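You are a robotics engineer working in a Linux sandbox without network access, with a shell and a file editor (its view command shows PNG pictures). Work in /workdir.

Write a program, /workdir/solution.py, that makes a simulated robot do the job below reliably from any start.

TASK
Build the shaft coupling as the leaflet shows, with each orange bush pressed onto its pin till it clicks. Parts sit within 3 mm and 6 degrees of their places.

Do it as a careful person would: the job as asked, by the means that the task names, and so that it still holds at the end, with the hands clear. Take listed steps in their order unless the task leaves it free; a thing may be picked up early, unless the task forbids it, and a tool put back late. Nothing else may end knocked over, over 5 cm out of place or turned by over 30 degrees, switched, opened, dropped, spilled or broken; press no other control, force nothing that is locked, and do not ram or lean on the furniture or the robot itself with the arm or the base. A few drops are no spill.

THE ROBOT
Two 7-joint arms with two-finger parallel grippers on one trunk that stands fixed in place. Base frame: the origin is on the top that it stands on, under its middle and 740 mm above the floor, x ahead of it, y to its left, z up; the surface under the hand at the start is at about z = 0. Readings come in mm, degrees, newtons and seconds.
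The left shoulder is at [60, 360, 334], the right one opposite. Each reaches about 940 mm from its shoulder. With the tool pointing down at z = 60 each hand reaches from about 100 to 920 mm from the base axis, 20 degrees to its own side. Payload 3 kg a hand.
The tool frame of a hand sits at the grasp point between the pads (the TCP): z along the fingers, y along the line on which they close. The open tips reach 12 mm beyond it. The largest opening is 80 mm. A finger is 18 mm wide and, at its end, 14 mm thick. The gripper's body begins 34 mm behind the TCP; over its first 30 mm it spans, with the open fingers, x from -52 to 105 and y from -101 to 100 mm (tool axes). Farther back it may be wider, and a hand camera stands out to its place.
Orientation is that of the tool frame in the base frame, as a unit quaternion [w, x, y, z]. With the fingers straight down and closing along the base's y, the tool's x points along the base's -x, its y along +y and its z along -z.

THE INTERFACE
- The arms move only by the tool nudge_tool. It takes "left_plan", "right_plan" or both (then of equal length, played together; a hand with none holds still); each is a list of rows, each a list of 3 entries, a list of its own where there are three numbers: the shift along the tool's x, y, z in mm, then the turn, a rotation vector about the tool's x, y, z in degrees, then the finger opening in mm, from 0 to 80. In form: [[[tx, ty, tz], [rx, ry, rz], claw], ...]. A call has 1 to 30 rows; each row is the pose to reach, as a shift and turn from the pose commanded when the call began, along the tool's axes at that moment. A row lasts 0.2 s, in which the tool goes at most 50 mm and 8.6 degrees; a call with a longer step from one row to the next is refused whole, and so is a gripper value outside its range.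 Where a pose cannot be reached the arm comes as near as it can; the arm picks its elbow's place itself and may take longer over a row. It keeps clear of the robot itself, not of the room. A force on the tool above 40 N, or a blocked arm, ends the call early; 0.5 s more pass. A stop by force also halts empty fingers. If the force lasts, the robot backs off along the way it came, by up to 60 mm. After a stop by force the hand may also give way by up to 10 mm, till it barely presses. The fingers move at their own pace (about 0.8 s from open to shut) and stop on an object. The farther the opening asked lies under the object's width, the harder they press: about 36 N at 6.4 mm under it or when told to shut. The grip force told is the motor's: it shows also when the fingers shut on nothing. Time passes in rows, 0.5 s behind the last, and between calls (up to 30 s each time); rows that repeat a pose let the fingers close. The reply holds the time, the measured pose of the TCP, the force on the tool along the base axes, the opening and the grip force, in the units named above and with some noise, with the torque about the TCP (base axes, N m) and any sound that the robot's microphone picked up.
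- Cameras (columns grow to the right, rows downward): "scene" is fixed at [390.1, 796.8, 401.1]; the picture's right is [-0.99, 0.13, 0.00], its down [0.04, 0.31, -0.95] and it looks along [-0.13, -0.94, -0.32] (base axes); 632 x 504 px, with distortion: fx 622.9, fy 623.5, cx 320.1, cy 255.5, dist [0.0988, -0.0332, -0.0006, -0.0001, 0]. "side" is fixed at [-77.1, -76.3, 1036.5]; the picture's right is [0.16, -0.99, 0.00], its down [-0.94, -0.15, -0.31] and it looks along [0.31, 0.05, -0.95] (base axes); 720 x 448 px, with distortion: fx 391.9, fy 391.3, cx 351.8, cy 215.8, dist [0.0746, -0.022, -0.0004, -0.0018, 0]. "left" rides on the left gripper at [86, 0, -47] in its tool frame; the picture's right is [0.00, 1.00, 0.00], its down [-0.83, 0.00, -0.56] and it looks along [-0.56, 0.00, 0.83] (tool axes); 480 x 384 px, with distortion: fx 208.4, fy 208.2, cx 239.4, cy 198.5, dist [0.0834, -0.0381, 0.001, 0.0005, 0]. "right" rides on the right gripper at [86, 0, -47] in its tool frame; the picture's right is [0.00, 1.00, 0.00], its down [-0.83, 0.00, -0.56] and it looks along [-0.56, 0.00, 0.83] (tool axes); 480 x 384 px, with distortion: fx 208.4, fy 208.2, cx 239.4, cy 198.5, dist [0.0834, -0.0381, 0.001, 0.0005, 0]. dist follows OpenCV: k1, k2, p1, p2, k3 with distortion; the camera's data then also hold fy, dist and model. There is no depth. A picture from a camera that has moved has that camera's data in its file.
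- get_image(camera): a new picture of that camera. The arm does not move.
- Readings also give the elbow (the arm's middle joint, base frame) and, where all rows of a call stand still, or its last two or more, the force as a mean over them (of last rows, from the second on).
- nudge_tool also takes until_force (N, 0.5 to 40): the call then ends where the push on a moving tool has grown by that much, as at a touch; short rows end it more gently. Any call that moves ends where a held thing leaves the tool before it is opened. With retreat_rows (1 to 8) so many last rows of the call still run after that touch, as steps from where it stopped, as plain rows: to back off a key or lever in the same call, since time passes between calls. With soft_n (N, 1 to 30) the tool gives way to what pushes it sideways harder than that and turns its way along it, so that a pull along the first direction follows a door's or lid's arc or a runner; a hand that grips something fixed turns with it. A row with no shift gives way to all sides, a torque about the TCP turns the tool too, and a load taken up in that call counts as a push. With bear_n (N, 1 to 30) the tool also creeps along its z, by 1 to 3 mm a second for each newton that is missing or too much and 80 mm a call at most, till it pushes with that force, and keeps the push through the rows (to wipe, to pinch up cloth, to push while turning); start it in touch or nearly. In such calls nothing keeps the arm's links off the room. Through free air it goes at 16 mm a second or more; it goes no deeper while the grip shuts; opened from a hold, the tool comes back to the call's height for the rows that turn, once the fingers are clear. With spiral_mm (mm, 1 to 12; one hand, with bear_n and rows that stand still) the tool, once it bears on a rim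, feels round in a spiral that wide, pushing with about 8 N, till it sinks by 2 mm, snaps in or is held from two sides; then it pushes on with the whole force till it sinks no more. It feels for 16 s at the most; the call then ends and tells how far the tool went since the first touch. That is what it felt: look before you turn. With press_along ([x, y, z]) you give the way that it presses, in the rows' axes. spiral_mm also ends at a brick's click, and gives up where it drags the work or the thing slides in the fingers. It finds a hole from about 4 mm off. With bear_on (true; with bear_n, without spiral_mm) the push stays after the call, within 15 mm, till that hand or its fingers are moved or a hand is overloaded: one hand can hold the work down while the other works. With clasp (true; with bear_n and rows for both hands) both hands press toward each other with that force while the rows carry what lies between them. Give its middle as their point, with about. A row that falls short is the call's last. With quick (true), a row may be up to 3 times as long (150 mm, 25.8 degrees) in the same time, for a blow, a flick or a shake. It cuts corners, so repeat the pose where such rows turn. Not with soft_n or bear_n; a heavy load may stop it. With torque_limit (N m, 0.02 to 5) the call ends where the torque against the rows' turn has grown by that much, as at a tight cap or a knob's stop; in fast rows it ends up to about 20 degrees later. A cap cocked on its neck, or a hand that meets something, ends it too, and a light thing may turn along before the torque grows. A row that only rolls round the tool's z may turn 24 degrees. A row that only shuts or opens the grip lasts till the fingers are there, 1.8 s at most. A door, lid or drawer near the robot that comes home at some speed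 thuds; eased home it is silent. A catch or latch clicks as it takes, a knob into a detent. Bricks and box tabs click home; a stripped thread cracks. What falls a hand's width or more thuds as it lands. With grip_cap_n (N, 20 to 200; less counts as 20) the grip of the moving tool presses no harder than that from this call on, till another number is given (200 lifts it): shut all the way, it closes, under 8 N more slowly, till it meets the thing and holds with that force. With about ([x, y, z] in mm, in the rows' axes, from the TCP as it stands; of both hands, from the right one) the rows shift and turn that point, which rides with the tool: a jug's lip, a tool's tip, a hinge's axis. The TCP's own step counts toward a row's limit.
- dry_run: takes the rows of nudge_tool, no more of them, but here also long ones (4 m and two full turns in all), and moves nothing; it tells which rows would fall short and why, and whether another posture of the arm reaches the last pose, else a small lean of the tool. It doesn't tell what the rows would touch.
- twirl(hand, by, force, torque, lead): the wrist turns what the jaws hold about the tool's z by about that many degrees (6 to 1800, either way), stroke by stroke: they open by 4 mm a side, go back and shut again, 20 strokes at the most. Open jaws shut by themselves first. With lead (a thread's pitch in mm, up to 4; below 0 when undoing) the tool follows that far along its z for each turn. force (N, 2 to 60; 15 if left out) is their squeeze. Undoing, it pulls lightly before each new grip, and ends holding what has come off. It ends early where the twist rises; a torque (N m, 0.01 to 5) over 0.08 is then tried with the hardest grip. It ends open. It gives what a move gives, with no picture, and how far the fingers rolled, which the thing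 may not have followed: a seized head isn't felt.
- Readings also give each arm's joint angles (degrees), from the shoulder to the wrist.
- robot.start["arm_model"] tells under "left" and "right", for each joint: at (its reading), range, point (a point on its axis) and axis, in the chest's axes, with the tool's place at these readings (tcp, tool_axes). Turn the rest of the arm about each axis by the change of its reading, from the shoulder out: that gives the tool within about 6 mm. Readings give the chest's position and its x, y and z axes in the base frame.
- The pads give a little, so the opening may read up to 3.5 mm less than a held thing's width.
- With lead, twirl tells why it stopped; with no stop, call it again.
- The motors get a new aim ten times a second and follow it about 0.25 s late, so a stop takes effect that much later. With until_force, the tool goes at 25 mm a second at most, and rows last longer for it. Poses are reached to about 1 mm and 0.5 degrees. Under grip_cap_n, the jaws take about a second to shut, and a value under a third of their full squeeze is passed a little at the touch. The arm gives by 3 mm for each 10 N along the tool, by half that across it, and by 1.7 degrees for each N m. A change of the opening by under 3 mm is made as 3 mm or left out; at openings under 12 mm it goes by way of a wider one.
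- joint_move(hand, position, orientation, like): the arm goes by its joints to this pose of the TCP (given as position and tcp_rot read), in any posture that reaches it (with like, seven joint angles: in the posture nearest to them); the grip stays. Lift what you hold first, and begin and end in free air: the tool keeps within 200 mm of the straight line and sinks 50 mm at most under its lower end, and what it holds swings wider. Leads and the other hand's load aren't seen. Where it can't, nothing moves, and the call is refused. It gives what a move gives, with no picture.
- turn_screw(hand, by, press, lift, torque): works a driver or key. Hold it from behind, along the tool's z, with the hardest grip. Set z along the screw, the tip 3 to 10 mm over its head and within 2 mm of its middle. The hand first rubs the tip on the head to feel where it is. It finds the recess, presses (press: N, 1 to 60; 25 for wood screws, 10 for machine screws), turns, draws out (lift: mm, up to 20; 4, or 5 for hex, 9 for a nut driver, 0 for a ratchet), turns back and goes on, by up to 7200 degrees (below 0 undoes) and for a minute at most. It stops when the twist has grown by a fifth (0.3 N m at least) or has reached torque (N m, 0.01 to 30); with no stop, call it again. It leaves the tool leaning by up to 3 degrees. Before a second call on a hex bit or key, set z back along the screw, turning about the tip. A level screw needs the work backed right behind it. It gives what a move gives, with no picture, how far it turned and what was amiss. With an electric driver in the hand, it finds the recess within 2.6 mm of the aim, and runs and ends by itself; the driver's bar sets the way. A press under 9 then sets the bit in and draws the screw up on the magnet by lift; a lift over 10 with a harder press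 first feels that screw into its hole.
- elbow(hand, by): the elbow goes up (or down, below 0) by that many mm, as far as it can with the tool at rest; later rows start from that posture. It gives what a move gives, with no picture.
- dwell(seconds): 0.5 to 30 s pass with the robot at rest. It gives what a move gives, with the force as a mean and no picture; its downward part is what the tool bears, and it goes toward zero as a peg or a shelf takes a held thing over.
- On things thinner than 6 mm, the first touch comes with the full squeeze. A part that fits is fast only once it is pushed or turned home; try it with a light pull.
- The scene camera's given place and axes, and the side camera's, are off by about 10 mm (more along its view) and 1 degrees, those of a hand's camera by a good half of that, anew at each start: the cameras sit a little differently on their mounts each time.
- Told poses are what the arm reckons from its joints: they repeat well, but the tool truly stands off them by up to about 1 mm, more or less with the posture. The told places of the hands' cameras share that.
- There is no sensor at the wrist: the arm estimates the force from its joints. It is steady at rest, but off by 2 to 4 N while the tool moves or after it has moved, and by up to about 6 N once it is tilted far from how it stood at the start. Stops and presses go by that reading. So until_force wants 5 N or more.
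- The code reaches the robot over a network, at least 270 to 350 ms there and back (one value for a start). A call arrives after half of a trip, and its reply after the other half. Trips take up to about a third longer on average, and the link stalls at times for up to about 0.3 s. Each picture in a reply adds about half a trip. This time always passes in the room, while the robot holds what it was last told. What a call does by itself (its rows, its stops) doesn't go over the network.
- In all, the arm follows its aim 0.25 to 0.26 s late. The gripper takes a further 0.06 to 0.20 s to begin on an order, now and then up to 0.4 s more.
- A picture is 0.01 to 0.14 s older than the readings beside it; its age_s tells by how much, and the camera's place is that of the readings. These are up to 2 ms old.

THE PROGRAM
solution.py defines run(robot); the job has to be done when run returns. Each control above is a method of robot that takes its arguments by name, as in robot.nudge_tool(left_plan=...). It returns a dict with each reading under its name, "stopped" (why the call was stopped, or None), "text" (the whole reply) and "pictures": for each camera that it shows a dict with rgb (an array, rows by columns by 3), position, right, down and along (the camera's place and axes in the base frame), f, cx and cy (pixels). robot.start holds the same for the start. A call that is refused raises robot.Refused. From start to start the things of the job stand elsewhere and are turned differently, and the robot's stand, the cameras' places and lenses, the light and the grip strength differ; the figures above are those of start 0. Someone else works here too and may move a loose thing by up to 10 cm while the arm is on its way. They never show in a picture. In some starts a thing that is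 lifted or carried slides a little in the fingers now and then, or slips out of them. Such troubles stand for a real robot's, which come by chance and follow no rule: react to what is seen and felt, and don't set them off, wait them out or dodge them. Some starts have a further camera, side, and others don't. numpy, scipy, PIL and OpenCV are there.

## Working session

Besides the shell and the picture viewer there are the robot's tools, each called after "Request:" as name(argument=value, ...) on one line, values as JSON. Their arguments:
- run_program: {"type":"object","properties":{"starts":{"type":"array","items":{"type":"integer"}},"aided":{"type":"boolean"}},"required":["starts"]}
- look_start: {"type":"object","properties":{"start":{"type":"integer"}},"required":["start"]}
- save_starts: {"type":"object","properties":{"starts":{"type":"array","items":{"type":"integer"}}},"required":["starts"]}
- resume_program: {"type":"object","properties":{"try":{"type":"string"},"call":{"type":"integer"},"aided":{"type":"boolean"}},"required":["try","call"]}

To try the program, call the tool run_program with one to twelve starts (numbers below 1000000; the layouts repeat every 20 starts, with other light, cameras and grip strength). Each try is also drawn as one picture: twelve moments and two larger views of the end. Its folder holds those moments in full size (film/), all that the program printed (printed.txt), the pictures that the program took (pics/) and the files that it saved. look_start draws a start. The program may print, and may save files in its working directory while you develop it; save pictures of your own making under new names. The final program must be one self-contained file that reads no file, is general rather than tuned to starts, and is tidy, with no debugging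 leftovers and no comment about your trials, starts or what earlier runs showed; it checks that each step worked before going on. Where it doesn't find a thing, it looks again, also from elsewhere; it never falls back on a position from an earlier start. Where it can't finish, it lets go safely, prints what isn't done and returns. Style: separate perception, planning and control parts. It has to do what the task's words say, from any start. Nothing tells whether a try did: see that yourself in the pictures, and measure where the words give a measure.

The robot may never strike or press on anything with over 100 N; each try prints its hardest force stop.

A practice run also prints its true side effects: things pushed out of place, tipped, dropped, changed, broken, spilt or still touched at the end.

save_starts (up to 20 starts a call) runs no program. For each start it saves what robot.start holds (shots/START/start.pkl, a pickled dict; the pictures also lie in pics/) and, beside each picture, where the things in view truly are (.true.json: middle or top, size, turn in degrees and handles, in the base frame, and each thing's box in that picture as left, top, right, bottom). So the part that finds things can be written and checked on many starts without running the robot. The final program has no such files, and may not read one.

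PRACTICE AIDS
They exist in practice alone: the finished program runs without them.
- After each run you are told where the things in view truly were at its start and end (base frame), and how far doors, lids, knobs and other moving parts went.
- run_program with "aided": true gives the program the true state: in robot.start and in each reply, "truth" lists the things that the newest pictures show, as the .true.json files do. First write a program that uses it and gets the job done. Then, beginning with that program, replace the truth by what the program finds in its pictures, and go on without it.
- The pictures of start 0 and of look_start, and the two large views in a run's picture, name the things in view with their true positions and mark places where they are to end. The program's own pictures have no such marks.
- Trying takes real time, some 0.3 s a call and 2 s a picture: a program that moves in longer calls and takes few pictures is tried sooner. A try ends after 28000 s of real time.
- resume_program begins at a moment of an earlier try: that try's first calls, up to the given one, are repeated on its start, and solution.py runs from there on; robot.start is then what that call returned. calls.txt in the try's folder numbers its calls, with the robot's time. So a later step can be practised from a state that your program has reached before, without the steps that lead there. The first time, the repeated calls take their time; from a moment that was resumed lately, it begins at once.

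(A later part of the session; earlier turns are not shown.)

Request:
run_program(starts=[20304,31407,42510,53612,64714,75816,86917,98019,109120,210222,311323,412428])

```text
start 20304: the program ran to its end; ended at 863 s after 410 calls; force stops 0; side effects: none; picture: runs/026_start20304/film.png
truly, at the start (base frame, mm): brass distance ring middle [119.0, -10.0, 4.0], turned 55.0 degrees; drive pin middle [436.0, 168.0, 20.0], turned -54.0 degrees; drive pin middle [365.0, 120.0, 20.0], turned 55.0 degrees; drive pin middle [256.0, 109.0, 20.0], turned 46.0 degrees; drive pin middle [194.0, 113.0, 20.0], turned -131.0 degrees; drive pin middle [430.0, 315.0, 20.0], turned 127.0 degrees; drive pin middle [389.0, -6.0, 20.0], turned 154.0 degrees; upper coupling half middle [393.0, -286.0, 22.0], turned -116.0 degrees; line-up bar middle [127.0, 77.0, 47.0], turned -37.0 degrees; orange bush middle [93.0, -222.0, 9.0], turned -112.0 degrees; orange bush middle [412.0, -108.0, 9.0], turned -21.0 degrees; orange bush middle [324.0, -72.0, 9.0], turned 41.0 degrees; orange bush middle [380.0, 72.0, 9.0], turned -47.0 degrees; orange bush middle [37.0, -129.0, 9.0], turned -73.0 degrees; orange bush middle [211.0, -136.0, 9.0], turned 136.0 degrees; leaflet middle [578.0, 30.0, 133.0], turned -90.0 degrees
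truly, at the end (base frame, mm): brass distance ring middle [281.0, 10.0, 54.0], turned 24.0 degrees; drive pin middle [251.0, -7.0, 55.0], turned 126.0 degrees; drive pin middle [251.0, 28.0, 55.0], turned -171.0 degrees; drive pin middle [281.0, -25.0, 55.0], turned -1.0 degrees; drive pin middle [311.0, 27.0, 55.0], turned -98.0 degrees; drive pin middle [311.0, -8.0, 55.0], turned 81.0 degrees; drive pin middle [281.0, 45.0, 55.0], turned -84.0 degrees; upper coupling half middle [281.0, 9.0, 80.0], turned -151.0 degrees; line-up bar middle [281.0, 10.0, 74.0], turned -8.0 degrees; orange bush middle [281.0, -25.0, 66.0], turned 168.0 degrees; orange bush middle [281.0, 45.0, 66.0], turned 33.0 degrees; orange bush middle [251.0, 28.0, 66.0], turned 11.0 degrees; orange bush middle [251.0, -7.0, 66.0], turned 148.0 degrees; orange bush middle [311.0, -8.0, 66.0], turned -90.0 degrees; orange bush middle [311.0, 27.0, 66.0], turned -180.0 degrees
The coupling is built.

start 31407: the program ran to its end; ended at 1063 s after 522 calls; force stops 0; side effects: none; picture: runs/026_start31407/film.png
truly, at the start (base frame, mm): brass distance ring middle [317.0, 109.0, 4.0], turned -148.0 degrees; drive pin middle [170.0, 266.0, 20.0], turned -134.0 degrees; drive pin middle [453.0, 51.0, 20.0], turned -163.0 degrees; drive pin middle [146.0, 106.0, 20.0], turned -131.0 degrees; drive pin middle [254.0, 86.0, 20.0], turned -106.0 degrees; drive pin middle [341.0, -95.0, 20.0], turned 146.0 degrees; drive pin middle [493.0, 356.0, 20.0], turned 160.0 degrees; upper coupling half middle [388.0, -213.0, 22.0], turned 112.0 degrees; line-up bar middle [387.0, 134.0, 47.0], turned -103.0 degrees; orange bush middle [213.0, -247.0, 9.0], turned 155.0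 degrees; orange bush middle [171.0, -176.0, 9.0], turned 25.0 degrees; orange bush middle [206.0, -28.0, 9.0], turned 175.0 degrees; orange bush middle [75.0, -146.0, 9.0], turned -144.0 degrees; orange bush middle [494.0, -209.0, 9.0], turned -36.0 degrees; orange bush middle [265.0, -71.0, 9.0], turned -47.0 degrees; leaflet middle [622.0, 123.0, 133.0], turned -89.0 degrees
truly, at the end (base frame, mm): brass distance ring middle [330.0, 11.0, 54.0], turned 86.0 degrees; drive pin middle [330.0, 45.0, 55.0], turned -12.0 degrees; drive pin middle [361.0, -7.0, 55.0], turned -29.0 degrees; drive pin middle [331.0, -25.0, 55.0], turned 82.0 degrees; drive pin middle [300.0, -8.0, 55.0], turned -105.0 degrees; drive pin middle [361.0, 28.0, 55.0], turned -166.0 degrees; drive pin middle [300.0, 27.0, 55.0], turned 101.0 degrees; upper coupling half middle [330.0, 10.0, 80.0], turned 90.0 degrees; line-up bar middle [330.0, 11.0, 74.0], turned -102.0 degrees; orange bush middle [361.0, -7.0, 66.0], turned -159.0 degrees; orange bush middle [300.0, 27.0, 66.0], turned -33.0 degrees; orange bush middle [331.0, -25.0, 66.0], turned 130.0 degrees; orange bush middle [330.0, 45.0, 66.0], turned -113.0 degrees; orange bush middle [300.0, -8.0, 66.0], turned -49.0 degrees; orange bush middle [361.0, 28.0, 66.0], turned -91.0 degrees
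Setback: the ring slipped out of the hand.
Setback: the pin slipped out of the hand.
Setback: the pin slipped out of the hand.
Setback: the upper half slipped out of the hand.
The coupling is built.

start 42510: the program ran to its end; ended at 924 s after 427 calls; force stops 0; side effects: none; picture: runs/026_start42510/film.png
truly, at the start (base frame, mm): brass distance ring middle [448.0, 203.0, 4.0], turned -14.0 degrees; drive pin middle [430.0, -164.0, 20.0], turned -56.0 degrees; drive pin middle [312.0, -281.0, 20.0], turned -27.0 degrees; drive pin middle [218.0, -216.0, 20.0], turned -111.0 degrees; drive pin middle [242.0, 77.0, 20.0], turned -134.0 degrees; drive pin middle [199.0, -75.0, 20.0], turned -27.0 degrees; drive pin middle [356.0, 159.0, 20.0], turned 40.0 degrees; upper coupling half middle [365.0, -375.0, 22.0], turned 17.0 degrees; line-up bar middle [552.0, 70.0, 47.0], turned 130.0 degrees; orange bush middle [231.0, -122.0, 9.0], turned -119.0 degrees; orange bush middle [323.0, -80.0, 9.0], turned -113.0 degrees; orange bush middle [340.0, -480.0, 9.0], turned 20.0 degrees; orange bush middle [165.0, -171.0, 9.0], turned -148.0 degrees; orange bush middle [118.0, -238.0, 9.0], turned 76.0 degrees; orange bush middle [185.0, -492.0, 9.0], turned -51.0 degrees; leaflet middle [555.0, -228.0, 133.0], turned -91.0 degrees
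truly, at the end (base frame, mm): brass distance ring middle [330.0, -191.0, 54.0], turned -58.0 degrees; drive pin middle [360.0, -208.0, 55.0], turned -104.0 degrees; drive pin middle [330.0, -226.0, 55.0], turned -68.0 degrees; drive pin middle [300.0, -173.0, 55.0], turned -94.0 degrees; drive pin middle [360.0, -173.0, 55.0], turned -133.0 degrees; drive pin middle [300.0, -208.0, 55.0], turned -145.0 degrees; drive pin middle [330.0, -156.0, 55.0], turned 133.0 degrees; upper coupling half middle [330.0, -191.0, 80.0], turned 30.0 degrees; line-up bar middle [330.0, -191.0, 74.0], turned 100.0 degrees; orange bush middle [300.0, -173.0, 66.0], turned -134.0 degrees; orange bush middle [330.0, -226.0, 66.0], turned -121.0 degrees; orange bush middle [360.0, -173.0, 66.0], turned 64.0 degrees; orange bush middle [300.0, -208.0, 66.0], turned -179.0 degrees; orange bush middle [330.0, -156.0, 66.0], turned 17.0 degrees; orange bush middle [360.0, -208.0, 66.0], turned 53.0 degrees
The coupling is built.

start 53612: the program ran to its end; ended at 942 s after 451 calls; force stops 0; side effects: none; picture: runs/026_start53612/film.png
truly, at the start (base frame, mm): brass distance ring middle [491.0, -7.0, 4.0], turned -70.0 degrees; drive pin middle [486.0, 69.0, 20.0], turned 68.0 degrees; drive pin middle [364.0, 28.0, 20.0], turned 126.0 degrees; drive pin middle [428.0, -206.0, 20.0], turned -85.0 degrees; drive pin middle [418.0, 294.0, 20.0], turned 63.0 degrees; drive pin middle [236.0, 10.0, 20.0], turned 130.0 degrees; drive pin middle [323.0, 4.0, 20.0], turned 12.0 degrees; upper coupling half middle [327.0, -420.0, 22.0], turned -71.0 degrees; line-up bar middle [562.0, 194.0, 47.0], turned 157.0 degrees; orange bush middle [316.0, -323.0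, 9.0], turned 23.0 degrees; orange bush middle [495.0, -81.0, 9.0], turned -81.0 degrees; orange bush middle [452.0, -137.0, 9.0], turned -179.0 degrees; orange bush middle [398.0, -325.0, 9.0], turned 81.0 degrees; orange bush middle [393.0, -270.0, 9.0], turned -141.0 degrees; orange bush middle [390.0, -215.0, 9.0], turned 171.0 degrees; leaflet middle [637.0, -119.0, 133.0], turned -92.0 degrees
truly, at the end (base frame, mm): brass distance ring middle [329.0, -90.0, 54.0], turned -67.0 degrees; drive pin middle [329.0, -125.0, 55.0], turned 99.0 degrees; drive pin middle [360.0, -73.0, 55.0], turned 156.0 degrees; drive pin middle [299.0, -108.0, 55.0], turned -71.0 degrees; drive pin middle [330.0, -55.0, 55.0], turned -8.0 degrees; drive pin middle [299.0, -73.0, 55.0], turned -97.0 degrees; drive pin middle [360.0, -108.0, 55.0], turned -82.0 degrees; upper coupling half middle [329.0, -90.0, 80.0], turned -150.0 degrees; line-up bar middle [329.0, -90.0, 74.0], turned 112.0 degrees; orange bush middle [360.0, -108.0, 66.0], turned -22.0 degrees; orange bush middle [299.0, -73.0, 66.0], turned -112.0 degrees; orange bush middle [299.0, -108.0, 66.0], turned 151.0 degrees; orange bush middle [330.0, -55.0, 66.0], turned 9.0 degrees; orange bush middle [329.0, -125.0, 66.0], turned -51.0 degrees; orange bush middle [360.0, -73.0, 66.0], turned 21.0 degrees
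Setback: the bush slipped out of the hand.
Setback: the bush is not where it seemed.
Setback: the upper half slipped out of the hand.
The coupling is built.

start 64714: the program ran to its end; ended at 847 s after 398 calls; force stops 0; side effects: none; picture: runs/026_start64714/film.png
truly, at the start (base frame, mm): brass distance ring middle [397.0, 21.0, 4.0], turned -91.0 degrees; drive pin middle [154.0, 56.0, 20.0], turned -15.0 degrees; drive pin middle [45.0, 125.0, 20.0], turned 162.0 degrees; drive pin middle [429.0, 169.0, 20.0], turned 92.0 degrees; drive pin middle [438.0, -46.0, 20.0], turned -16.0 degrees; drive pin middle [353.0, 364.0, 20.0], turned -111.0 degrees; drive pin middle [204.0, -133.0, 20.0], turned -43.0 degrees; upper coupling half middle [321.0, -293.0, 22.0], turned 128.0 degrees; line-up bar middle [352.0, 154.0, 47.0], turned -23.0 degrees; orange bush middle [198.0, -43.0, 9.0], turned 176.0 degrees; orange bush middle [338.0, -198.0, 9.0], turned 178.0 degrees; orange bush middle [203.0, -238.0, 9.0], turned 173.0 degrees; orange bush middle [363.0, 80.0, 9.0], turned 173.0 degrees; orange bush middle [121.0, -58.0, 9.0], turned 177.0 degrees; orange bush middle [368.0, -93.0, 9.0], turned -127.0 degrees; leaflet middle [571.0, 52.0, 133.0], turned -87.0 degrees
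truly, at the end (base frame, mm): brass distance ring middle [281.0, -40.0, 54.0], turned -106.0 degrees; drive pin middle [251.0, -22.0, 55.0], turned -104.0 degrees; drive pin middle [281.0, -5.0, 55.0], turned -154.0 degrees; drive pin middle [251.0, -58.0, 55.0], turned -29.0 degrees; drive pin middle [311.0, -57.0, 55.0], turned -33.0 degrees; drive pin middle [281.0, -75.0, 55.0], turned 83.0 degrees; drive pin middle [311.0, -22.0, 55.0], turned 17.0 degrees; upper coupling half middle [281.0, -40.0, 80.0], turned 151.0 degrees; line-up bar middle [281.0, -39.0, 74.0], turned -36.0 degrees; orange bush middle [251.0, -22.0, 66.0], turned -77.0 degrees; orange bush middle [311.0, -22.0, 66.0], turned -167.0 degrees; orange bush middle [311.0, -57.0, 66.0], turned 64.0 degrees; orange bush middle [251.0, -58.0, 66.0], turned 126.0 degrees; orange bush middle [281.0, -75.0, 66.0], turned -136.0 degrees; orange bush middle [281.0, -5.0, 66.0], turned -97.0 degrees
The coupling is built.

start 75816: the program ran to its end; ended at 997 s after 464 calls; force stops 0; side effects: none; picture: runs/026_start75816/film.png
truly, at the start (base frame, mm): brass distance ring middle [136.0, 230.0, 4.0], turned -174.0 degrees; drive pin middle [244.0, 431.0, 20.0], turned 171.0 degrees; drive pin middle [503.0, 386.0, 20.0], turned 55.0 degrees; drive pin middle [173.0, -53.0, 20.0], turned -40.0 degrees; drive pin middle [381.0, 151.0, 20.0], turned 12.0 degrees; drive pin middle [387.0, 217.0, 20.0], turned 149.0 degrees; drive pin middle [343.0, -62.0, 20.0], turned 52.0 degrees; upper coupling half middle [248.0, -225.0, 22.0], turned 169.0 degrees; line-up bar middle [383.0, 36.0, 47.0], turned -35.0 degrees; orange bush middle [207.0, 192.0, 9.0], turned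 85.0 degrees; orange bush middle [112.0, -147.0, 9.0], turned -119.0 degrees; orange bush middle [278.0, -54.0, 9.0], turned 52.0 degrees; orange bush middle [275.0, 145.0, 9.0], turned -16.0 degrees; orange bush middle [108.0, -246.0, 9.0], turned 37.0 degrees; orange bush middle [392.0, -169.0, 9.0], turned 98.0 degrees; leaflet middle [570.0, 46.0, 133.0], turned -97.0 degrees
truly, at the end (base frame, mm): brass distance ring middle [280.0, 60.0, 54.0], turned -98.0 degrees; drive pin middle [250.0, 42.0, 55.0], turned -99.0 degrees; drive pin middle [281.0, 25.0, 55.0], turned -81.0 degrees; drive pin middle [311.0, 77.0, 55.0], turned 36.0 degrees; drive pin middle [281.0, 94.0, 55.0], turned 28.0 degrees; drive pin middle [250.0, 77.0, 55.0], turned -136.0 degrees; drive pin middle [311.0, 42.0, 55.0], turned -33.0 degrees; upper coupling half middle [281.0, 59.0, 80.0], turned -150.0 degrees; line-up bar middle [281.0, 59.0, 74.0], turned -20.0 degrees; orange bush middle [311.0, 42.0, 66.0], turned 160.0 degrees; orange bush middle [250.0, 42.0, 66.0], turned 150.0 degrees; orange bush middle [281.0, 25.0, 66.0], turned 6.0 degrees; orange bush middle [281.0, 94.0, 66.0], turned 14.0 degrees; orange bush middle [250.0, 77.0, 66.0], turned -142.0 degrees; orange bush middle [311.0, 77.0, 66.0], turned -23.0 degrees; brown box lid flap middle [215.0, -904.0, 2.0], turned to 0.0 degrees (shut 90.0, open 0.0)
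truly, parts that move: brown box lid flap turns from 90 (shut) to 0 (open) degrees: 0 at the start, 0 to 0 on the way, 0 at the end
The coupling is built.

start 86917: the program ran to its end; ended at 883 s after 406 calls; force stops 0; side effects: none; picture: runs/026_start86917/film.png
truly, at the start (base frame, mm): brass distance ring middle [170.0, 243.0, 4.0], turned -127.0 degrees; drive pin middle [446.0, 141.0, 20.0], turned 72.0 degrees; drive pin middle [203.0, -95.0, 20.0], turned -119.0 degrees; drive pin middle [299.0, 371.0, 20.0], turned 135.0 degrees; drive pin middle [409.0, 158.0, 20.0], turned -154.0 degrees; drive pin middle [455.0, -48.0, 20.0], turned 32.0 degrees; drive pin middle [243.0, 359.0, 20.0], turned 75.0 degrees; upper coupling half middle [383.0, -199.0, 22.0], turned 52.0 degrees; line-up bar middle [388.0, 207.0, 47.0], turned -150.0 degrees; orange bush middle [391.0, 100.0, 9.0], turned -29.0 degrees; orange bush middle [161.0, -212.0, 9.0], turned -62.0 degrees; orange bush middle [360.0, -307.0, 9.0], turned 153.0 degrees; orange bush middle [400.0, -378.0, 9.0], turned -158.0 degrees; orange bush middle [288.0, -102.0, 9.0], turned -82.0 degrees; orange bush middle [298.0, 91.0, 9.0], turned 121.0 degrees; leaflet middle [625.0, -64.0, 133.0], turned -93.0 degrees
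truly, at the end (base frame, mm): brass distance ring middle [330.0, 10.0, 54.0], turned -38.0 degrees; drive pin middle [360.0, -8.0, 55.0], turned 85.0 degrees; drive pin middle [361.0, 27.0, 55.0], turned -61.0 degrees; drive pin middle [300.0, 28.0, 55.0], turned 134.0 degrees; drive pin middle [330.0, -25.0, 55.0], turned -32.0 degrees; drive pin middle [331.0, 45.0, 55.0], turned -60.0 degrees; drive pin middle [300.0, -7.0, 55.0], turned 134.0 degrees; upper coupling half middle [330.0, 10.0, 80.0], turned 89.0 degrees; line-up bar middle [330.0, 11.0, 74.0], turned -165.0 degrees; orange bush middle [360.0, -8.0, 66.0], turned 46.0 degrees; orange bush middle [361.0, 27.0, 66.0], turned -77.0 degrees; orange bush middle [330.0, -25.0, 66.0], turned -148.0 degrees; orange bush middle [300.0, 28.0, 66.0], turned 35.0 degrees; orange bush middle [300.0, -7.0, 66.0], turned -98.0 degrees; orange bush middle [331.0, 45.0, 66.0], turned 31.0 degrees
The coupling is built.

start 98019: the program ran to its end; ended at 894 s after 425 calls; force stops 0; side effects: none; picture: runs/026_start98019/film.png
truly, at the start (base frame, mm): brass distance ring middle [440.0, -105.0, 4.0], turned -20.0 degrees; drive pin middle [410.0, -45.0, 20.0], turned -5.0 degrees; drive pin middle [204.0, 278.0, 20.0], turned 81.0 degrees; drive pin middle [133.0, -50.0, 20.0], turned -17.0 degrees; drive pin middle [439.0, 95.0, 20.0], turned 7.0 degrees; drive pin middle [384.0, 42.0, 20.0], turned 24.0 degrees; drive pin middle [335.0, 34.0, 20.0], turned 164.0 degrees; upper coupling half middle [445.0, -364.0, 22.0], turned -37.0 degrees; line-up bar middle [341.0, 275.0, 47.0], turned 167.0 degrees; orange bush middle [422.0, -236.0, 9.0], turned 89.0 degrees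; orange bush middle [334.0, -167.0, 9.0], turned -5.0 degrees; orange bush middle [332.0, -243.0, 9.0], turned -133.0 degrees; orange bush middle [468.0, -202.0, 9.0], turned -5.0 degrees; orange bush middle [251.0, -15.0, 9.0], turned -24.0 degrees; orange bush middle [233.0, -372.0, 9.0], turned -9.0 degrees; leaflet middle [646.0, -85.0, 133.0], turned -89.0 degrees
truly, at the end (base frame, mm): brass distance ring middle [331.0, -90.0, 54.0], turned -33.0 degrees; drive pin middle [361.0, -108.0, 55.0], turned -65.0 degrees; drive pin middle [330.0, -56.0, 55.0], turned -173.0 degrees; drive pin middle [300.0, -74.0, 55.0], turned -1.0 degrees; drive pin middle [331.0, -126.0, 55.0], turned -52.0 degrees; drive pin middle [361.0, -73.0, 55.0], turned 55.0 degrees; drive pin middle [301.0, -109.0, 55.0], turned -89.0 degrees; upper coupling half middle [331.0, -91.0, 80.0], turned -29.0 degrees; line-up bar middle [331.0, -91.0, 74.0], turned -117.0 degrees; orange bush middle [361.0, -108.0, 66.0], turned -120.0 degrees; orange bush middle [300.0, -74.0, 66.0], turned -34.0 degrees; orange bush middle [331.0, -126.0, 66.0], turned -57.0 degrees; orange bush middle [301.0, -109.0, 66.0], turned 88.0 degrees; orange bush middle [330.0, -56.0, 66.0], turned -36.0 degrees; orange bush middle [361.0, -73.0, 66.0], turned -83.0 degrees; yellow tray middle [295.0, 900.0, 13.0], turned -93.0 degrees
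Setback: the ring slipped out of the hand.
The coupling is built.

start 109120: the program ran to its end; ended at 992 s after 460 calls; force stops 0; side effects: none; picture: runs/026_start109120/film.png
truly, at the start (base frame, mm): brass distance ring middle [381.0, -46.0, 4.0], turned -140.0 degrees; drive pin middle [361.0, 282.0, 24.0], turned -99.0 degrees; drive pin middle [408.0, 149.0, 20.0], turned 140.0 degrees; drive pin middle [151.0, -27.0, 20.0], turned -126.0 degrees; drive pin middle [437.0, -115.0, 20.0], turned 49.0 degrees; drive pin middle [373.0, 46.0, 20.0], turned -40.0 degrees; drive pin middle [173.0, 252.0, 20.0], turned -97.0 degrees; upper coupling half middle [410.0, -331.0, 22.0], turned 99.0 degrees; line-up bar middle [328.0, 99.0, 47.0], turned 53.0 degrees; orange bush middle [105.0, -228.0, 9.0], turned -23.0 degrees; orange bush middle [363.0, -240.0, 9.0], turned 167.0 degrees; orange bush middle [276.0, -246.0, 9.0], turned -78.0 degrees; orange bush middle [440.0, 3.0, 9.0], turned -106.0 degrees; orange bush middle [178.0, -278.0, 9.0], turned -89.0 degrees; orange bush middle [233.0, -184.0, 9.0], turned 179.0 degrees; leaflet middle [589.0, -35.0, 133.0], turned -95.0 degrees
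truly, at the end (base frame, mm): brass distance ring middle [280.0, -41.0, 54.0], turned -123.0 degrees; drive pin middle [250.0, -59.0, 55.0], turned 22.0 degrees; drive pin middle [310.0, -58.0, 55.0], turned -74.0 degrees; drive pin middle [280.0, -76.0, 55.0], turned 3.0 degrees; drive pin middle [249.0, -24.0, 55.0], turned 167.0 degrees; drive pin middle [310.0, -23.0, 55.0], turned 6.0 degrees; drive pin middle [279.0, -6.0, 55.0], turned 10.0 degrees; upper coupling half middle [279.0, -41.0, 80.0], turned 151.0 degrees; line-up bar middle [279.0, -41.0, 74.0], turned 39.0 degrees; orange bush middle [310.0, -58.0, 66.0], turned -36.0 degrees; orange bush middle [249.0, -24.0, 66.0], turned 63.0 degrees; orange bush middle [250.0, -59.0, 66.0], turned -91.0 degrees; orange bush middle [310.0, -23.0, 66.0], turned 151.0 degrees; orange bush middle [279.0, -6.0, 66.0], turned -92.0 degrees; orange bush middle [280.0, -76.0, 66.0], turned 150.0 degrees
Setback: the pin slipped out of the hand.
The coupling is built.

start 210222: the program ran to its end; ended at 933 s after 416 calls; force stops 0; side effects: none; picture: runs/026_start210222/film.png
truly, at the start (base frame, mm): brass distance ring middle [270.0, -186.0, 4.0], turned -40.0 degrees; drive pin middle [432.0, 42.0, 20.0], turned -162.0 degrees; drive pin middle [450.0, -112.0, 20.0], turned -83.0 degrees; drive pin middle [260.0, 259.0, 20.0], turned -43.0 degrees; drive pin middle [122.0, -63.0, 20.0], turned 145.0 degrees; drive pin middle [354.0, 40.0, 20.0], turned 144.0 degrees; drive pin middle [368.0, 228.0, 20.0], turned -173.0 degrees; upper coupling half middle [202.0, -448.0, 22.0], turned 105.0 degrees; line-up bar middle [541.0, 217.0, 47.0], turned 91.0 degrees; orange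 bush middle [183.0, -64.0, 9.0], turned 177.0 degrees; orange bush middle [391.0, -338.0, 9.0], turned 105.0 degrees; orange bush middle [473.0, -394.0, 9.0], turned -133.0 degrees; orange bush middle [409.0, -129.0, 9.0], turned 33.0 degrees; orange bush middle [191.0, -326.0, 9.0], turned -61.0 degrees; orange bush middle [459.0, -268.0, 9.0], turned 0.0 degrees; leaflet middle [641.0, -182.0, 133.0], turned -89.0 degrees
truly, at the end (base frame, mm): brass distance ring middle [330.0, -90.0, 54.0], turned -25.0 degrees; drive pin middle [299.0, -72.0, 55.0], turned -99.0 degrees; drive pin middle [329.0, -55.0, 55.0], turned -113.0 degrees; drive pin middle [360.0, -72.0, 55.0], turned -44.0 degrees; drive pin middle [299.0, -107.0, 55.0], turned -111.0 degrees; drive pin middle [360.0, -107.0, 55.0], turned -110.0 degrees; drive pin middle [330.0, -125.0, 55.0], turned 83.0 degrees; upper coupling half middle [329.0, -90.0, 80.0], turned -149.0 degrees; line-up bar middle [329.0, -90.0, 74.0], turned 122.0 degrees; orange bush middle [360.0, -107.0, 66.0], turned 164.0 degrees; orange bush middle [360.0, -72.0, 66.0], turned 61.0 degrees; orange bush middle [329.0, -55.0, 66.0], turned 18.0 degrees; orange bush middle [330.0, -125.0, 66.0], turned 34.0 degrees; orange bush middle [299.0, -72.0, 66.0], turned -15.0 degrees; orange bush middle [299.0, -107.0, 66.0], turned 120.0 degrees; yellow tray middle [295.0, 900.0, 13.0], turned -93.0 degrees
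The coupling is built.

start 311323: the program ran to its end; ended at 1072 s after 494 calls; force stops 0; side effects: none; picture: runs/026_start311323/film.png
truly, at the start (base frame, mm): brass distance ring middle [315.0, 192.0, 4.0], turned -107.0 degrees; drive pin middle [213.0, 370.0, 20.0], turned 46.0 degrees; drive pin middle [274.0, 380.0, 20.0], turned 168.0 degrees; drive pin middle [220.0, -126.0, 20.0], turned 70.0 degrees; drive pin middle [138.0, 194.0, 20.0], turned -157.0 degrees; drive pin middle [87.0, 36.0, 20.0], turned 61.0 degrees; drive pin middle [371.0, 37.0, 20.0], turned 112.0 degrees; upper coupling half middle [357.0, -305.0, 22.0], turned 144.0 degrees; line-up bar middle [501.0, 304.0, 47.0], turned -70.0 degrees; orange bush middle [178.0, -105.0, 9.0], turned -86.0 degrees; orange bush middle [130.0, -26.0, 9.0], turned 164.0 degrees; orange bush middle [158.0, 112.0, 9.0], turned -38.0 degrees; orange bush middle [113.0, 151.0, 9.0], turned -15.0 degrees; orange bush middle [231.0, 90.0, 9.0], turned -71.0 degrees; orange bush middle [165.0, -330.0, 9.0], turned 143.0 degrees; leaflet middle [507.0, 5.0, 133.0], turned -90.0 degrees
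truly, at the end (base frame, mm): brass distance ring middle [231.0, 10.0, 54.0], turned 43.0 degrees; drive pin middle [231.0, -25.0, 55.0], turned 136.0 degrees; drive pin middle [200.0, 27.0, 55.0], turned 37.0 degrees; drive pin middle [200.0, -8.0, 55.0], turned -51.0 degrees; drive pin middle [231.0, 45.0, 55.0], turned 158.0 degrees; drive pin middle [261.0, 28.0, 55.0], turned 105.0 degrees; drive pin middle [261.0, -8.0, 55.0], turned 114.0 degrees; upper coupling half middle [231.0, 10.0, 80.0], turned 90.0 degrees; line-up bar middle [231.0, 10.0, 74.0], turned -114.0 degrees; orange bush middle [231.0, -25.0, 66.0], turned -88.0 degrees; orange bush middle [200.0, -8.0, 66.0], turned 159.0 degrees; orange bush middle [261.0, 28.0, 66.0], turned -118.0 degrees; orange bush middle [231.0, 45.0, 66.0], turned 64.0 degrees; orange bush middle [200.0, 27.0, 66.0], turned -100.0 degrees; orange bush middle [261.0, -8.0, 66.0], turned 81.0 degrees
Setback: the pin slipped out of the hand.
The coupling is built.

start 412428: the program ran to its end; ended at 828 s after 391 calls; force stops 0; side effects: none; picture: runs/026_start412428/film.png
truly, at the start (base frame, mm): brass distance ring middle [422.0, 44.0, 4.0], turned -94.0 degrees; drive pin middle [479.0, 63.0, 20.0], turned -155.0 degrees; drive pin middle [567.0, 302.0, 20.0], turned -169.0 degrees; drive pin middle [446.0, 108.0, 20.0], turned 167.0 degrees; drive pin middle [182.0, 89.0, 20.0], turned -76.0 degrees; drive pin middle [197.0, 229.0, 20.0], turned 5.0 degrees; drive pin middle [393.0, 152.0, 20.0], turned -50.0 degrees; upper coupling half middle [379.0, -274.0, 22.0], turned 104.0 degrees; line-up bar middle [423.0, 220.0, 47.0], turned -8.0 degrees; orange bush middle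 [62.0, -185.0, 9.0], turned 154.0 degrees; orange bush middle [207.0, 0.0, 9.0], turned -173.0 degrees; orange bush middle [476.0, -32.0, 9.0], turned -159.0 degrees; orange bush middle [433.0, -67.0, 9.0], turned 100.0 degrees; orange bush middle [215.0, -228.0, 9.0], turned -115.0 degrees; orange bush middle [482.0, -117.0, 9.0], turned 149.0 degrees; leaflet middle [635.0, 54.0, 133.0], turned -90.0 degrees
truly, at the end (base frame, mm): brass distance ring middle [331.0, 11.0, 54.0], turned -94.0 degrees; drive pin middle [301.0, -7.0, 55.0], turned -157.0 degrees; drive pin middle [331.0, -25.0, 55.0], turned 26.0 degrees; drive pin middle [300.0, 28.0, 55.0], turned -164.0 degrees; drive pin middle [361.0, 28.0, 55.0], turned -135.0 degrees; drive pin middle [330.0, 45.0, 55.0], turned 22.0 degrees; drive pin middle [361.0, -7.0, 55.0], turned 55.0 degrees; upper coupling half middle [331.0, 10.0, 80.0], turned 151.0 degrees; line-up bar middle [331.0, 10.0, 74.0], turned 98.0 degrees; orange bush middle [300.0, 28.0, 66.0], turned 64.0 degrees; orange bush middle [361.0, -7.0, 66.0], turned 174.0 degrees; orange bush middle [301.0, -7.0, 66.0], turned -114.0 degrees; orange bush middle [331.0, -25.0, 66.0], turned 146.0 degrees; orange bush middle [361.0, 28.0, 66.0], turned -68.0 degrees; orange bush middle [330.0, 45.0, 66.0], turned -180.0 degrees
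The coupling is built.
```

View /workdir/runs/026_start31407/film.png

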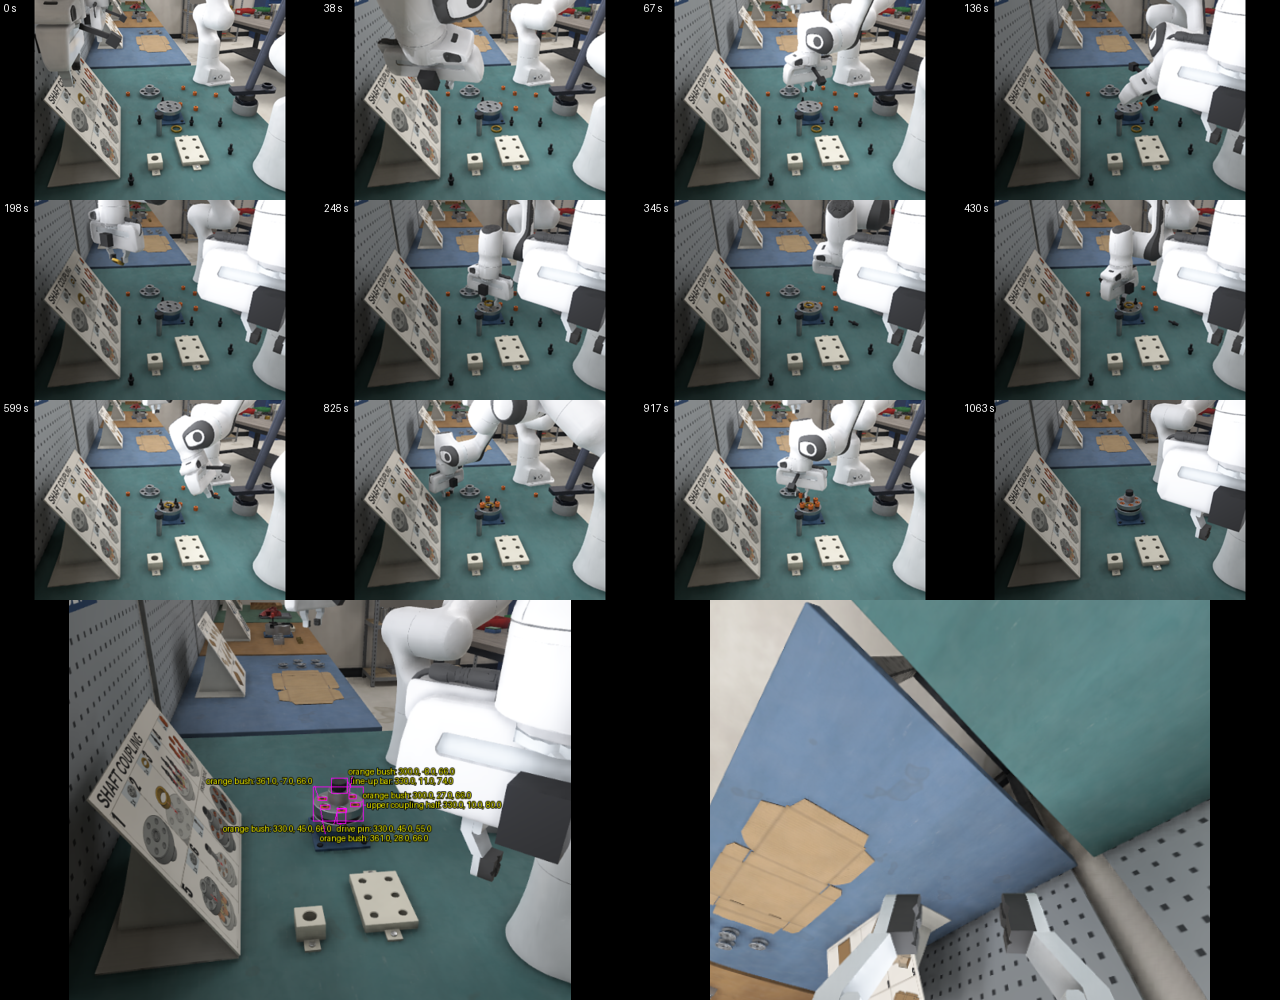

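```bash
cd /workdir && cmp solution.py bak/final2.py && echo same-as-tested; ls runs | tail -14; ls runs/026_start31407; for d in runs/026_*; do echo "== $d: $(tr '\n' '|' < $d/printed.txt)"; done; grep -nE "open\(|pickle|truth|imwrite|imread|np\.load|np\.save|TODO|debug|import " solution.py; grep -n "print(" solution.py; grep -niE "trial|earlier run|start [0-9]|starts" solution.py
```

```text
same-as-tested
025_start4063
025_start7128
026_start109120
026_start20304
026_start210222
026_start311323
026_start31407
026_start412428
026_start42510
026_start53612
026_start64714
026_start75816
026_start86917
026_start98019
calls.txt
film
film.png
pics
printed.txt
solution.py
== runs/026_start109120: Setback: the pin slipped out of the hand.|The coupling is built.|
== runs/026_start20304: The coupling is built.|
== runs/026_start210222: The coupling is built.|
== runs/026_start311323: Setback: the pin slipped out of the hand.|The coupling is built.|
== runs/026_start31407: Setback: the ring slipped out of the hand.|Setback: the pin slipped out of the hand.|Setback: the pin slipped out of the hand.|Setback: the upper half slipped out of the hand.|The coupling is built.|
== runs/026_start412428: The coupling is built.|
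== runs/026_start42510: The coupling is built.|
== runs/026_start53612: Setback: the bush slipped out of the hand.|Setback: the bush is not where it seemed.|Setback: the upper half slipped out of the hand.|The coupling is built.|
== runs/026_start64714: The coupling is built.|
== runs/026_start75816: The coupling is built.|
== runs/026_start86917: The coupling is built.|
== runs/026_start98019: Setback: the ring slipped out of the hand.|The coupling is built.|
14:from collections import Counter
15:from contextlib import suppress
16:from copy import copy
17:from dataclasses import dataclass, replace
18:from enum import Enum
19:from itertools import chain, islice
20:from operator import itemgetter
22:import cv2
23:import numpy as np
24:from scipy import ndimage
25:from scipy.sparse.csgraph import dijkstra
26:from scipy.spatial.transform import Rotation
1966:                print(f"Setback: {setback}.")
2207:                print(f"Setback: {setback}.")
2296:                print(f"Setback: {setback}.")
2323:        print(f"Stopped: {trouble}.")
2326:        print(job.report())
1773:        heard = [line for line in reply.get("text", "").splitlines() if line.startswith("heard")]
```

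```bash
cd /workdir && sed -n 1,13p solution.py; ls *.png | grep -i leaf; ls runs/026_start31407/film; ls runs/026_start31407/pics | grep png | tail -4; for d in runs/026_*; do cmp -s $d/solution.py solution.py || echo "differs $d"; echo -n "$d clicks in calls.txt: "; grep -ci click $d/calls.txt; done; python - <<'E'
import glob, cv2, numpy as np
tiles=[]
for d in sorted(glob.glob('runs/026_*')):
    im=cv2.imread(d+'/film.png')
    t=im[600:1000,68:572].copy()
    cv2.putText(t,d.split('start')[1],(8,24),0,0.8,(255,255,255),2)
    tiles.append(t)
cv2.imwrite('ends026.png',np.vstack([np.hstack(tiles[i:i+4]) for i in (0,4,8)]))
E
```

```text
"""Builds the pin-and-bush shaft coupling of the leaflet.

Order of work: brass ring over the spigot, six drive pins, six bushes pressed
till they click, upper half over the bushes, line-up bar through both halves.

The file has four parts:
  geometry    solids, the shapes of the parts and the fixed things of the bench
  perception  finding and measuring things in the pictures of the hands' cameras
  planning    kinematics, clear paths, and the choice of hand and grip
  control     moving the arms, checking each step and recovering from setbacks

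Lengths are in mm, forces in N, and angles in radians unless a name says "deg".
"""
00_0s.png
01_38s.png
02_67s.png
03_136s.png
04_198s.png
05_248s.png
06_345s.png
07_430s.png
08_599s.png
09_825s.png
10_917s.png
11_1063s.png
559_right.png
564_right.png
566_right.png
572_right.png
runs/026_start109120 clicks in calls.txt: 0
runs/026_start20304 clicks in calls.txt: 0
runs/026_start210222 clicks in calls.txt: 0
runs/026_start311323 clicks in calls.txt: 0
runs/026_start31407 clicks in calls.txt: 0
runs/026_start412428 clicks in calls.txt: 0
runs/026_start42510 clicks in calls.txt: 0
runs/026_start53612 clicks in calls.txt: 0
runs/026_start64714 clicks in calls.txt: 0
runs/026_start75816 clicks in calls.txt: 0
runs/026_start86917 clicks in calls.txt: 0
runs/026_start98019 clicks in calls.txt: 0ls: cannot access '*.png': No such file or directory
```

View /workdir/ends026.png

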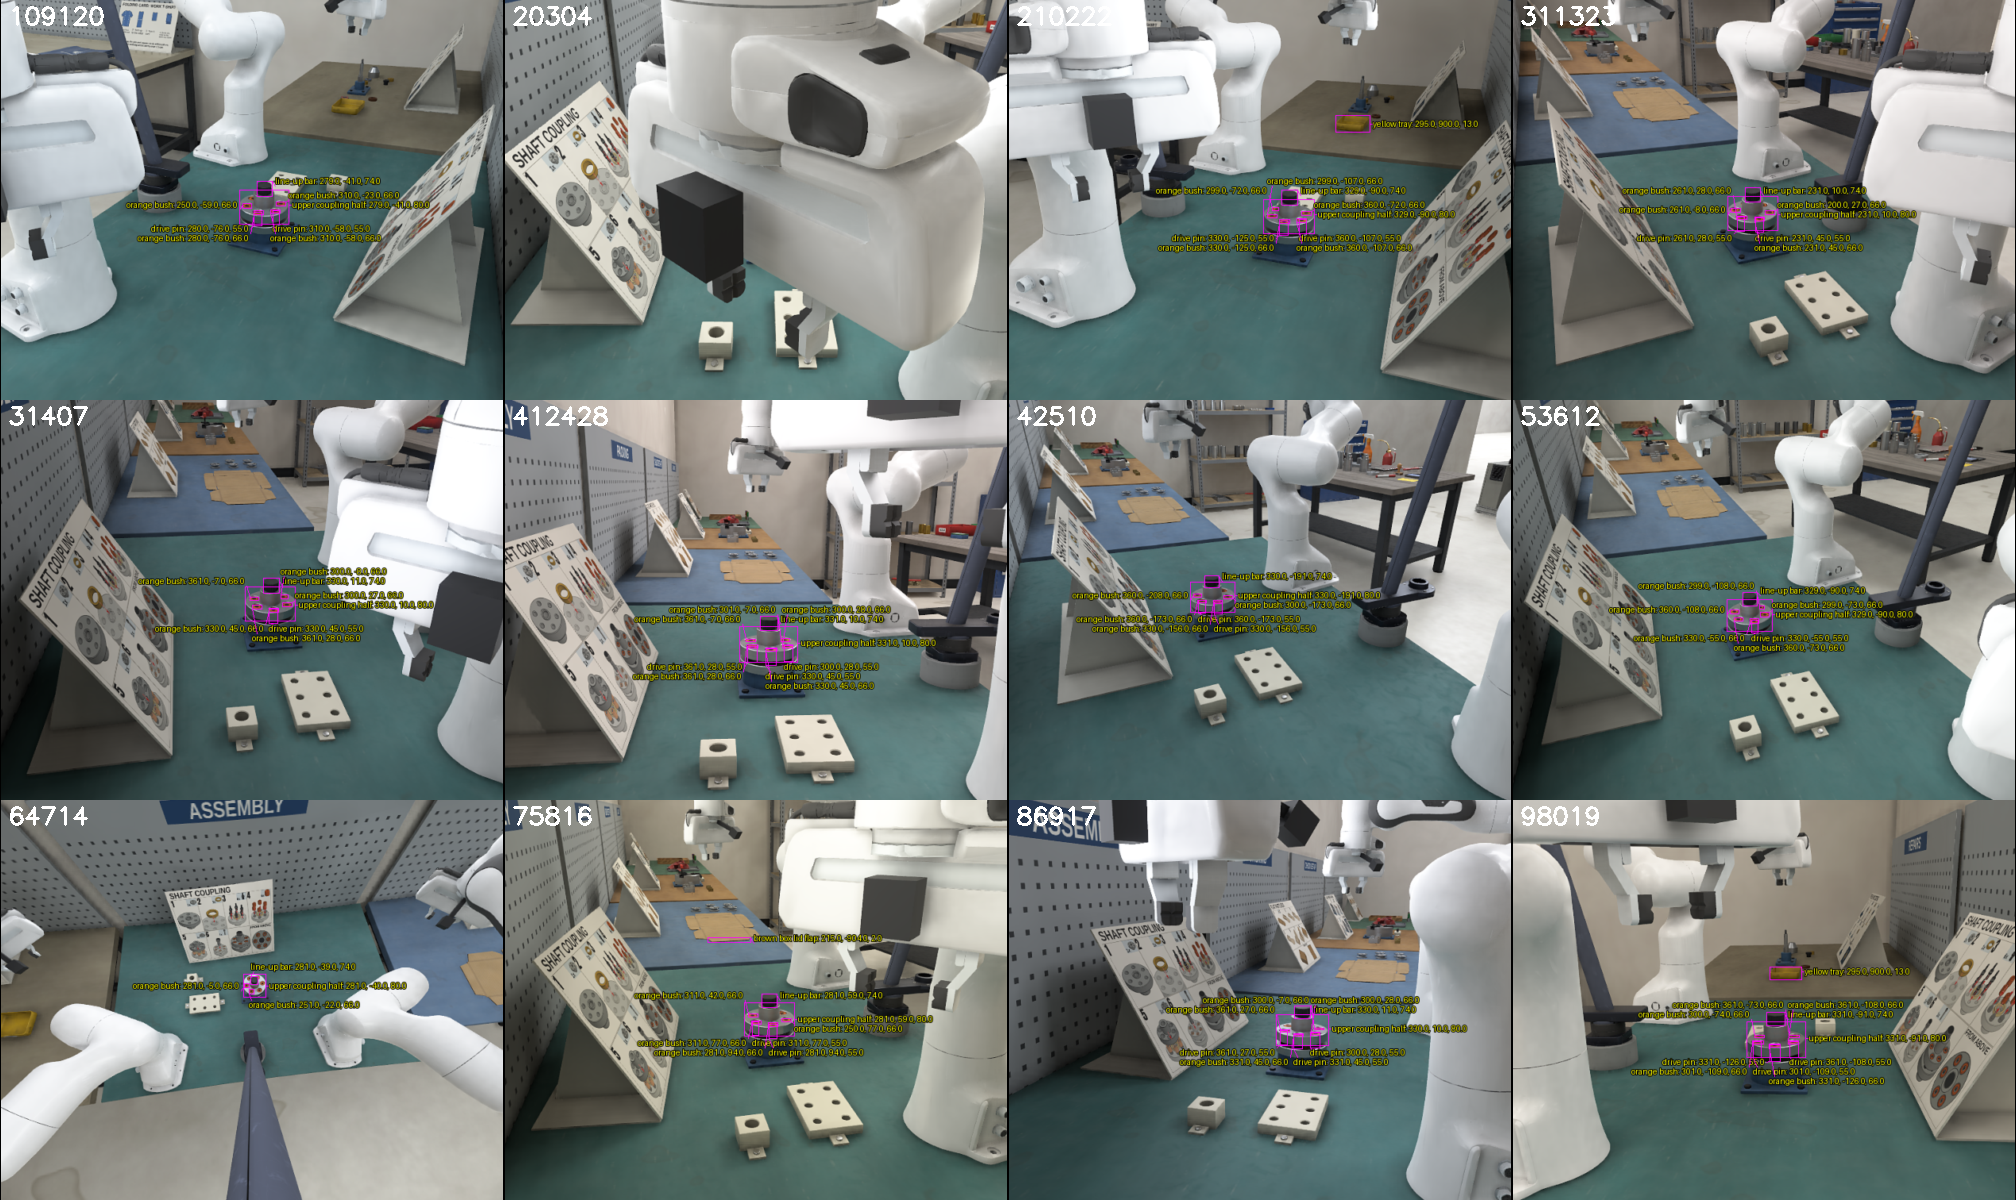

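```bash
cd /workdir && head -5 runs/026_start31407/calls.txt | cut -c1-200; grep -c heard runs/026_start31407/calls.txt; grep -n -i "click" solution.py | cut -c1-170; sed -n 1768,1778p solution.py; echo; for d in $(ls runs | head -8); do echo "$d lines=$(wc -l < runs/$d/solution.py) calls=$(wc -l < runs/$d/calls.txt) truth=$(grep -c truth runs/$d/solution.py) :: $(tail -1 runs/$d/printed.txt | cut -c1-100)"; done
```

```text
1 2.1 s nudge_tool
2 4.3 s nudge_tool
3 6.9 s joint_move
4 9.4 s joint_move
5 9.7 s get_image
0
4:till they click, upper half over the bushes, line-up bar through both halves.
1021:        self.built, self.loose, self.clicks = [], [], []
1063:    def unclicked(self):
1065:                if all(np.linalg.norm(bush.place - place) > 15 for place in self.clicks)]
1753:        self.held, self.held_width, self.taken_by, self.clicked = None, 0.0, None, False
1774:        self.clicked |= any("snap" in line or "click" in line for line in heard)
2038:    TOUCH, CLICK_PUSH, FINGER_PUSH = 8.0, 24.0, 30.0
2117:        arm.clicked = False
2126:        if kind == "bush" and not arm.clicked:
2127:            arm.lower(arm.place[2] - 10, self.CLICK_PUSH, step=1.0)
2128:        if kind == "bush" and arm.clicked:
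2129:            scene.clicks.append(reach.part.place)
2147:        """Presses a bush down its pin with the fingertips, till it clicks."""
2154:        reach, arm.clicked = reach.onto(bush), False
2158:        if arm.clicked:
2159:            self.scene.clicks.append(bush.place)
2214:        to_press = [bush for bush in scene.unclicked() if self.tries[bush] < self.MAX_PRESSES]
2312:        if self.scene.unclicked():
2313:            faults.append(f"{len(self.scene.unclicked())} x bush pressed, but not heard to click")
        w, x, y, z = reply[self.hand + "_tcp_rot"]
        self.rot = Rotation.from_quat([x, y, z, w]).as_matrix()
        self.place = np.array(reply[self.hand + "_position"], float)
        self.width = reply[self.hand + "_width"]
        self.motion.posture[self.hand] = self.motion.arms[self.hand].from_reading(reply[self.hand + "_joint angles"])
        heard = [line for line in reply.get("text", "").splitlines() if line.startswith("heard")]
        self.clicked |= any("snap" in line or "click" in line for line in heard)

    def follow_up(self, reply, place, rot):
        """Takes in the reply to a move to a pose; tells whether the move ran to its end."""
        self.read(reply)

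002_start0 lines=48 calls=41 truth=0 :: shot side ['side'] None real 0.8
003_start0 lines=50 calls=30 truth=1 :: {'stopped': None, 'text': "right hand would fall short: row 2, 3 (row 2: the arm would meet the robo
004_start0 lines=441 calls=60 truth=2 :: r jm [ 260. -640.  330.] err [-0.5 -0.   0.2] q [-50 -37  -4 154  -3  63   3] qerr 1.1 dq 61 dt 2.8 
005_start0 lines=456 calls=108 truth=1 :: r go [ 410. -331.  128.] -> [410.3, -330.8, 127.6] F [1.9, 0.3, 0.4] w 62.3 0.0 t 137.3  ['stops so 
006_start1 lines=447 calls=126 truth=1 :: (0.1 0.3 0.1) (-0.1 0.3 -0.2) (-0.1 0.9 -0.1) (-0.0 0.5 -0.1) (-0.0 0.4 0.6) (-0.2 0.5 0.1)
007_start10 lines=448 calls=1 truth=2 :: ValueError: The truth value of an array with more than one element is ambiguous. Use a.any() or a.al
007_start12 lines=448 calls=1 truth=2 :: ValueError: The truth value of an array with more than one element is ambiguous. Use a.any() or a.al
007_start13 lines=448 calls=1 truth=2 :: ValueError: The truth value of an array with more than one element is ambiguous. Use a.any() or a.al
```

View /workdir/runs/026_start31407/pics/572_right.png

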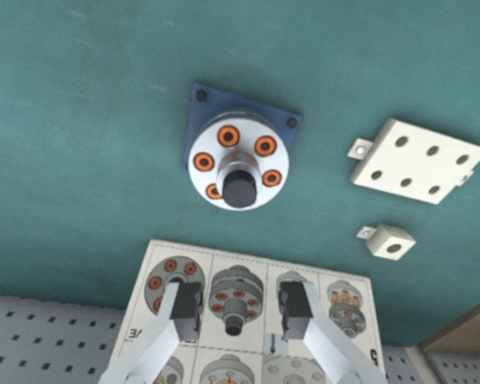

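```bash
cd /workdir && for d in $(ls runs | grep -vE '^02[2-6]'); do echo "$d L=$(wc -l < runs/$d/solution.py) c=$(wc -l < runs/$d/calls.txt) truth=$(grep -c truth runs/$d/solution.py) :: $(grep -E 'is built|Not done' runs/$d/printed.txt | tail -1 | cut -c1-50)"; done | awk '{k=substr($1,1,3); n[k]++; if(n[k]<=2) print}'; cmp solution.py bak/final2.py && echo unchanged
```

```text
002_start0 L=48 c=41 truth=0 :: 
003_start0 L=50 c=30 truth=1 :: 
004_start0 L=441 c=60 truth=2 :: 
005_start0 L=456 c=108 truth=1 :: 
006_start1 L=447 c=126 truth=1 :: 
007_start10 L=448 c=1 truth=2 :: 
007_start12 L=448 c=1 truth=2 :: 
008_start18 L=448 c=41 truth=2 :: 
009_start5 L=448 c=45 truth=2 :: 
010_start10 L=448 c=44 truth=2 :: 
010_start12 L=448 c=46 truth=2 :: 
011_start20 L=456 c=149 truth=3 :: 
012_start21 L=1977 c=429 truth=4 :: The coupling is built.
013_start23 L=1987 c=769 truth=4 :: 
013_start24 L=1987 c=2497 truth=4 :: 
014_start23 L=1949 c=112 truth=0 :: 
015_start21 L=1963 c=187 truth=0 :: 
016_start21 L=1971 c=623 truth=0 :: 
016_start25 L=1971 c=151 truth=0 :: 
017_start40 L=2280 c=50 truth=5 :: 
017_start42 L=2280 c=49 truth=5 :: 
018_start43 L=2280 c=477 truth=5 :: The coupling is built.
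019_start60 L=2285 c=414 truth=5 :: The coupling is built.
019_start62 L=2285 c=710 truth=5 :: The coupling is built.
020_start81 L=2314 c=568 truth=5 :: Not done: 1 x pin not fitted, 6 x bush not fitted,
020_start83 L=2314 c=721 truth=5 :: Not done: 1 x bush not fitted, 1 x upper half not 
021_start94 L=2236 c=473 truth=0 :: 
unchanged
```

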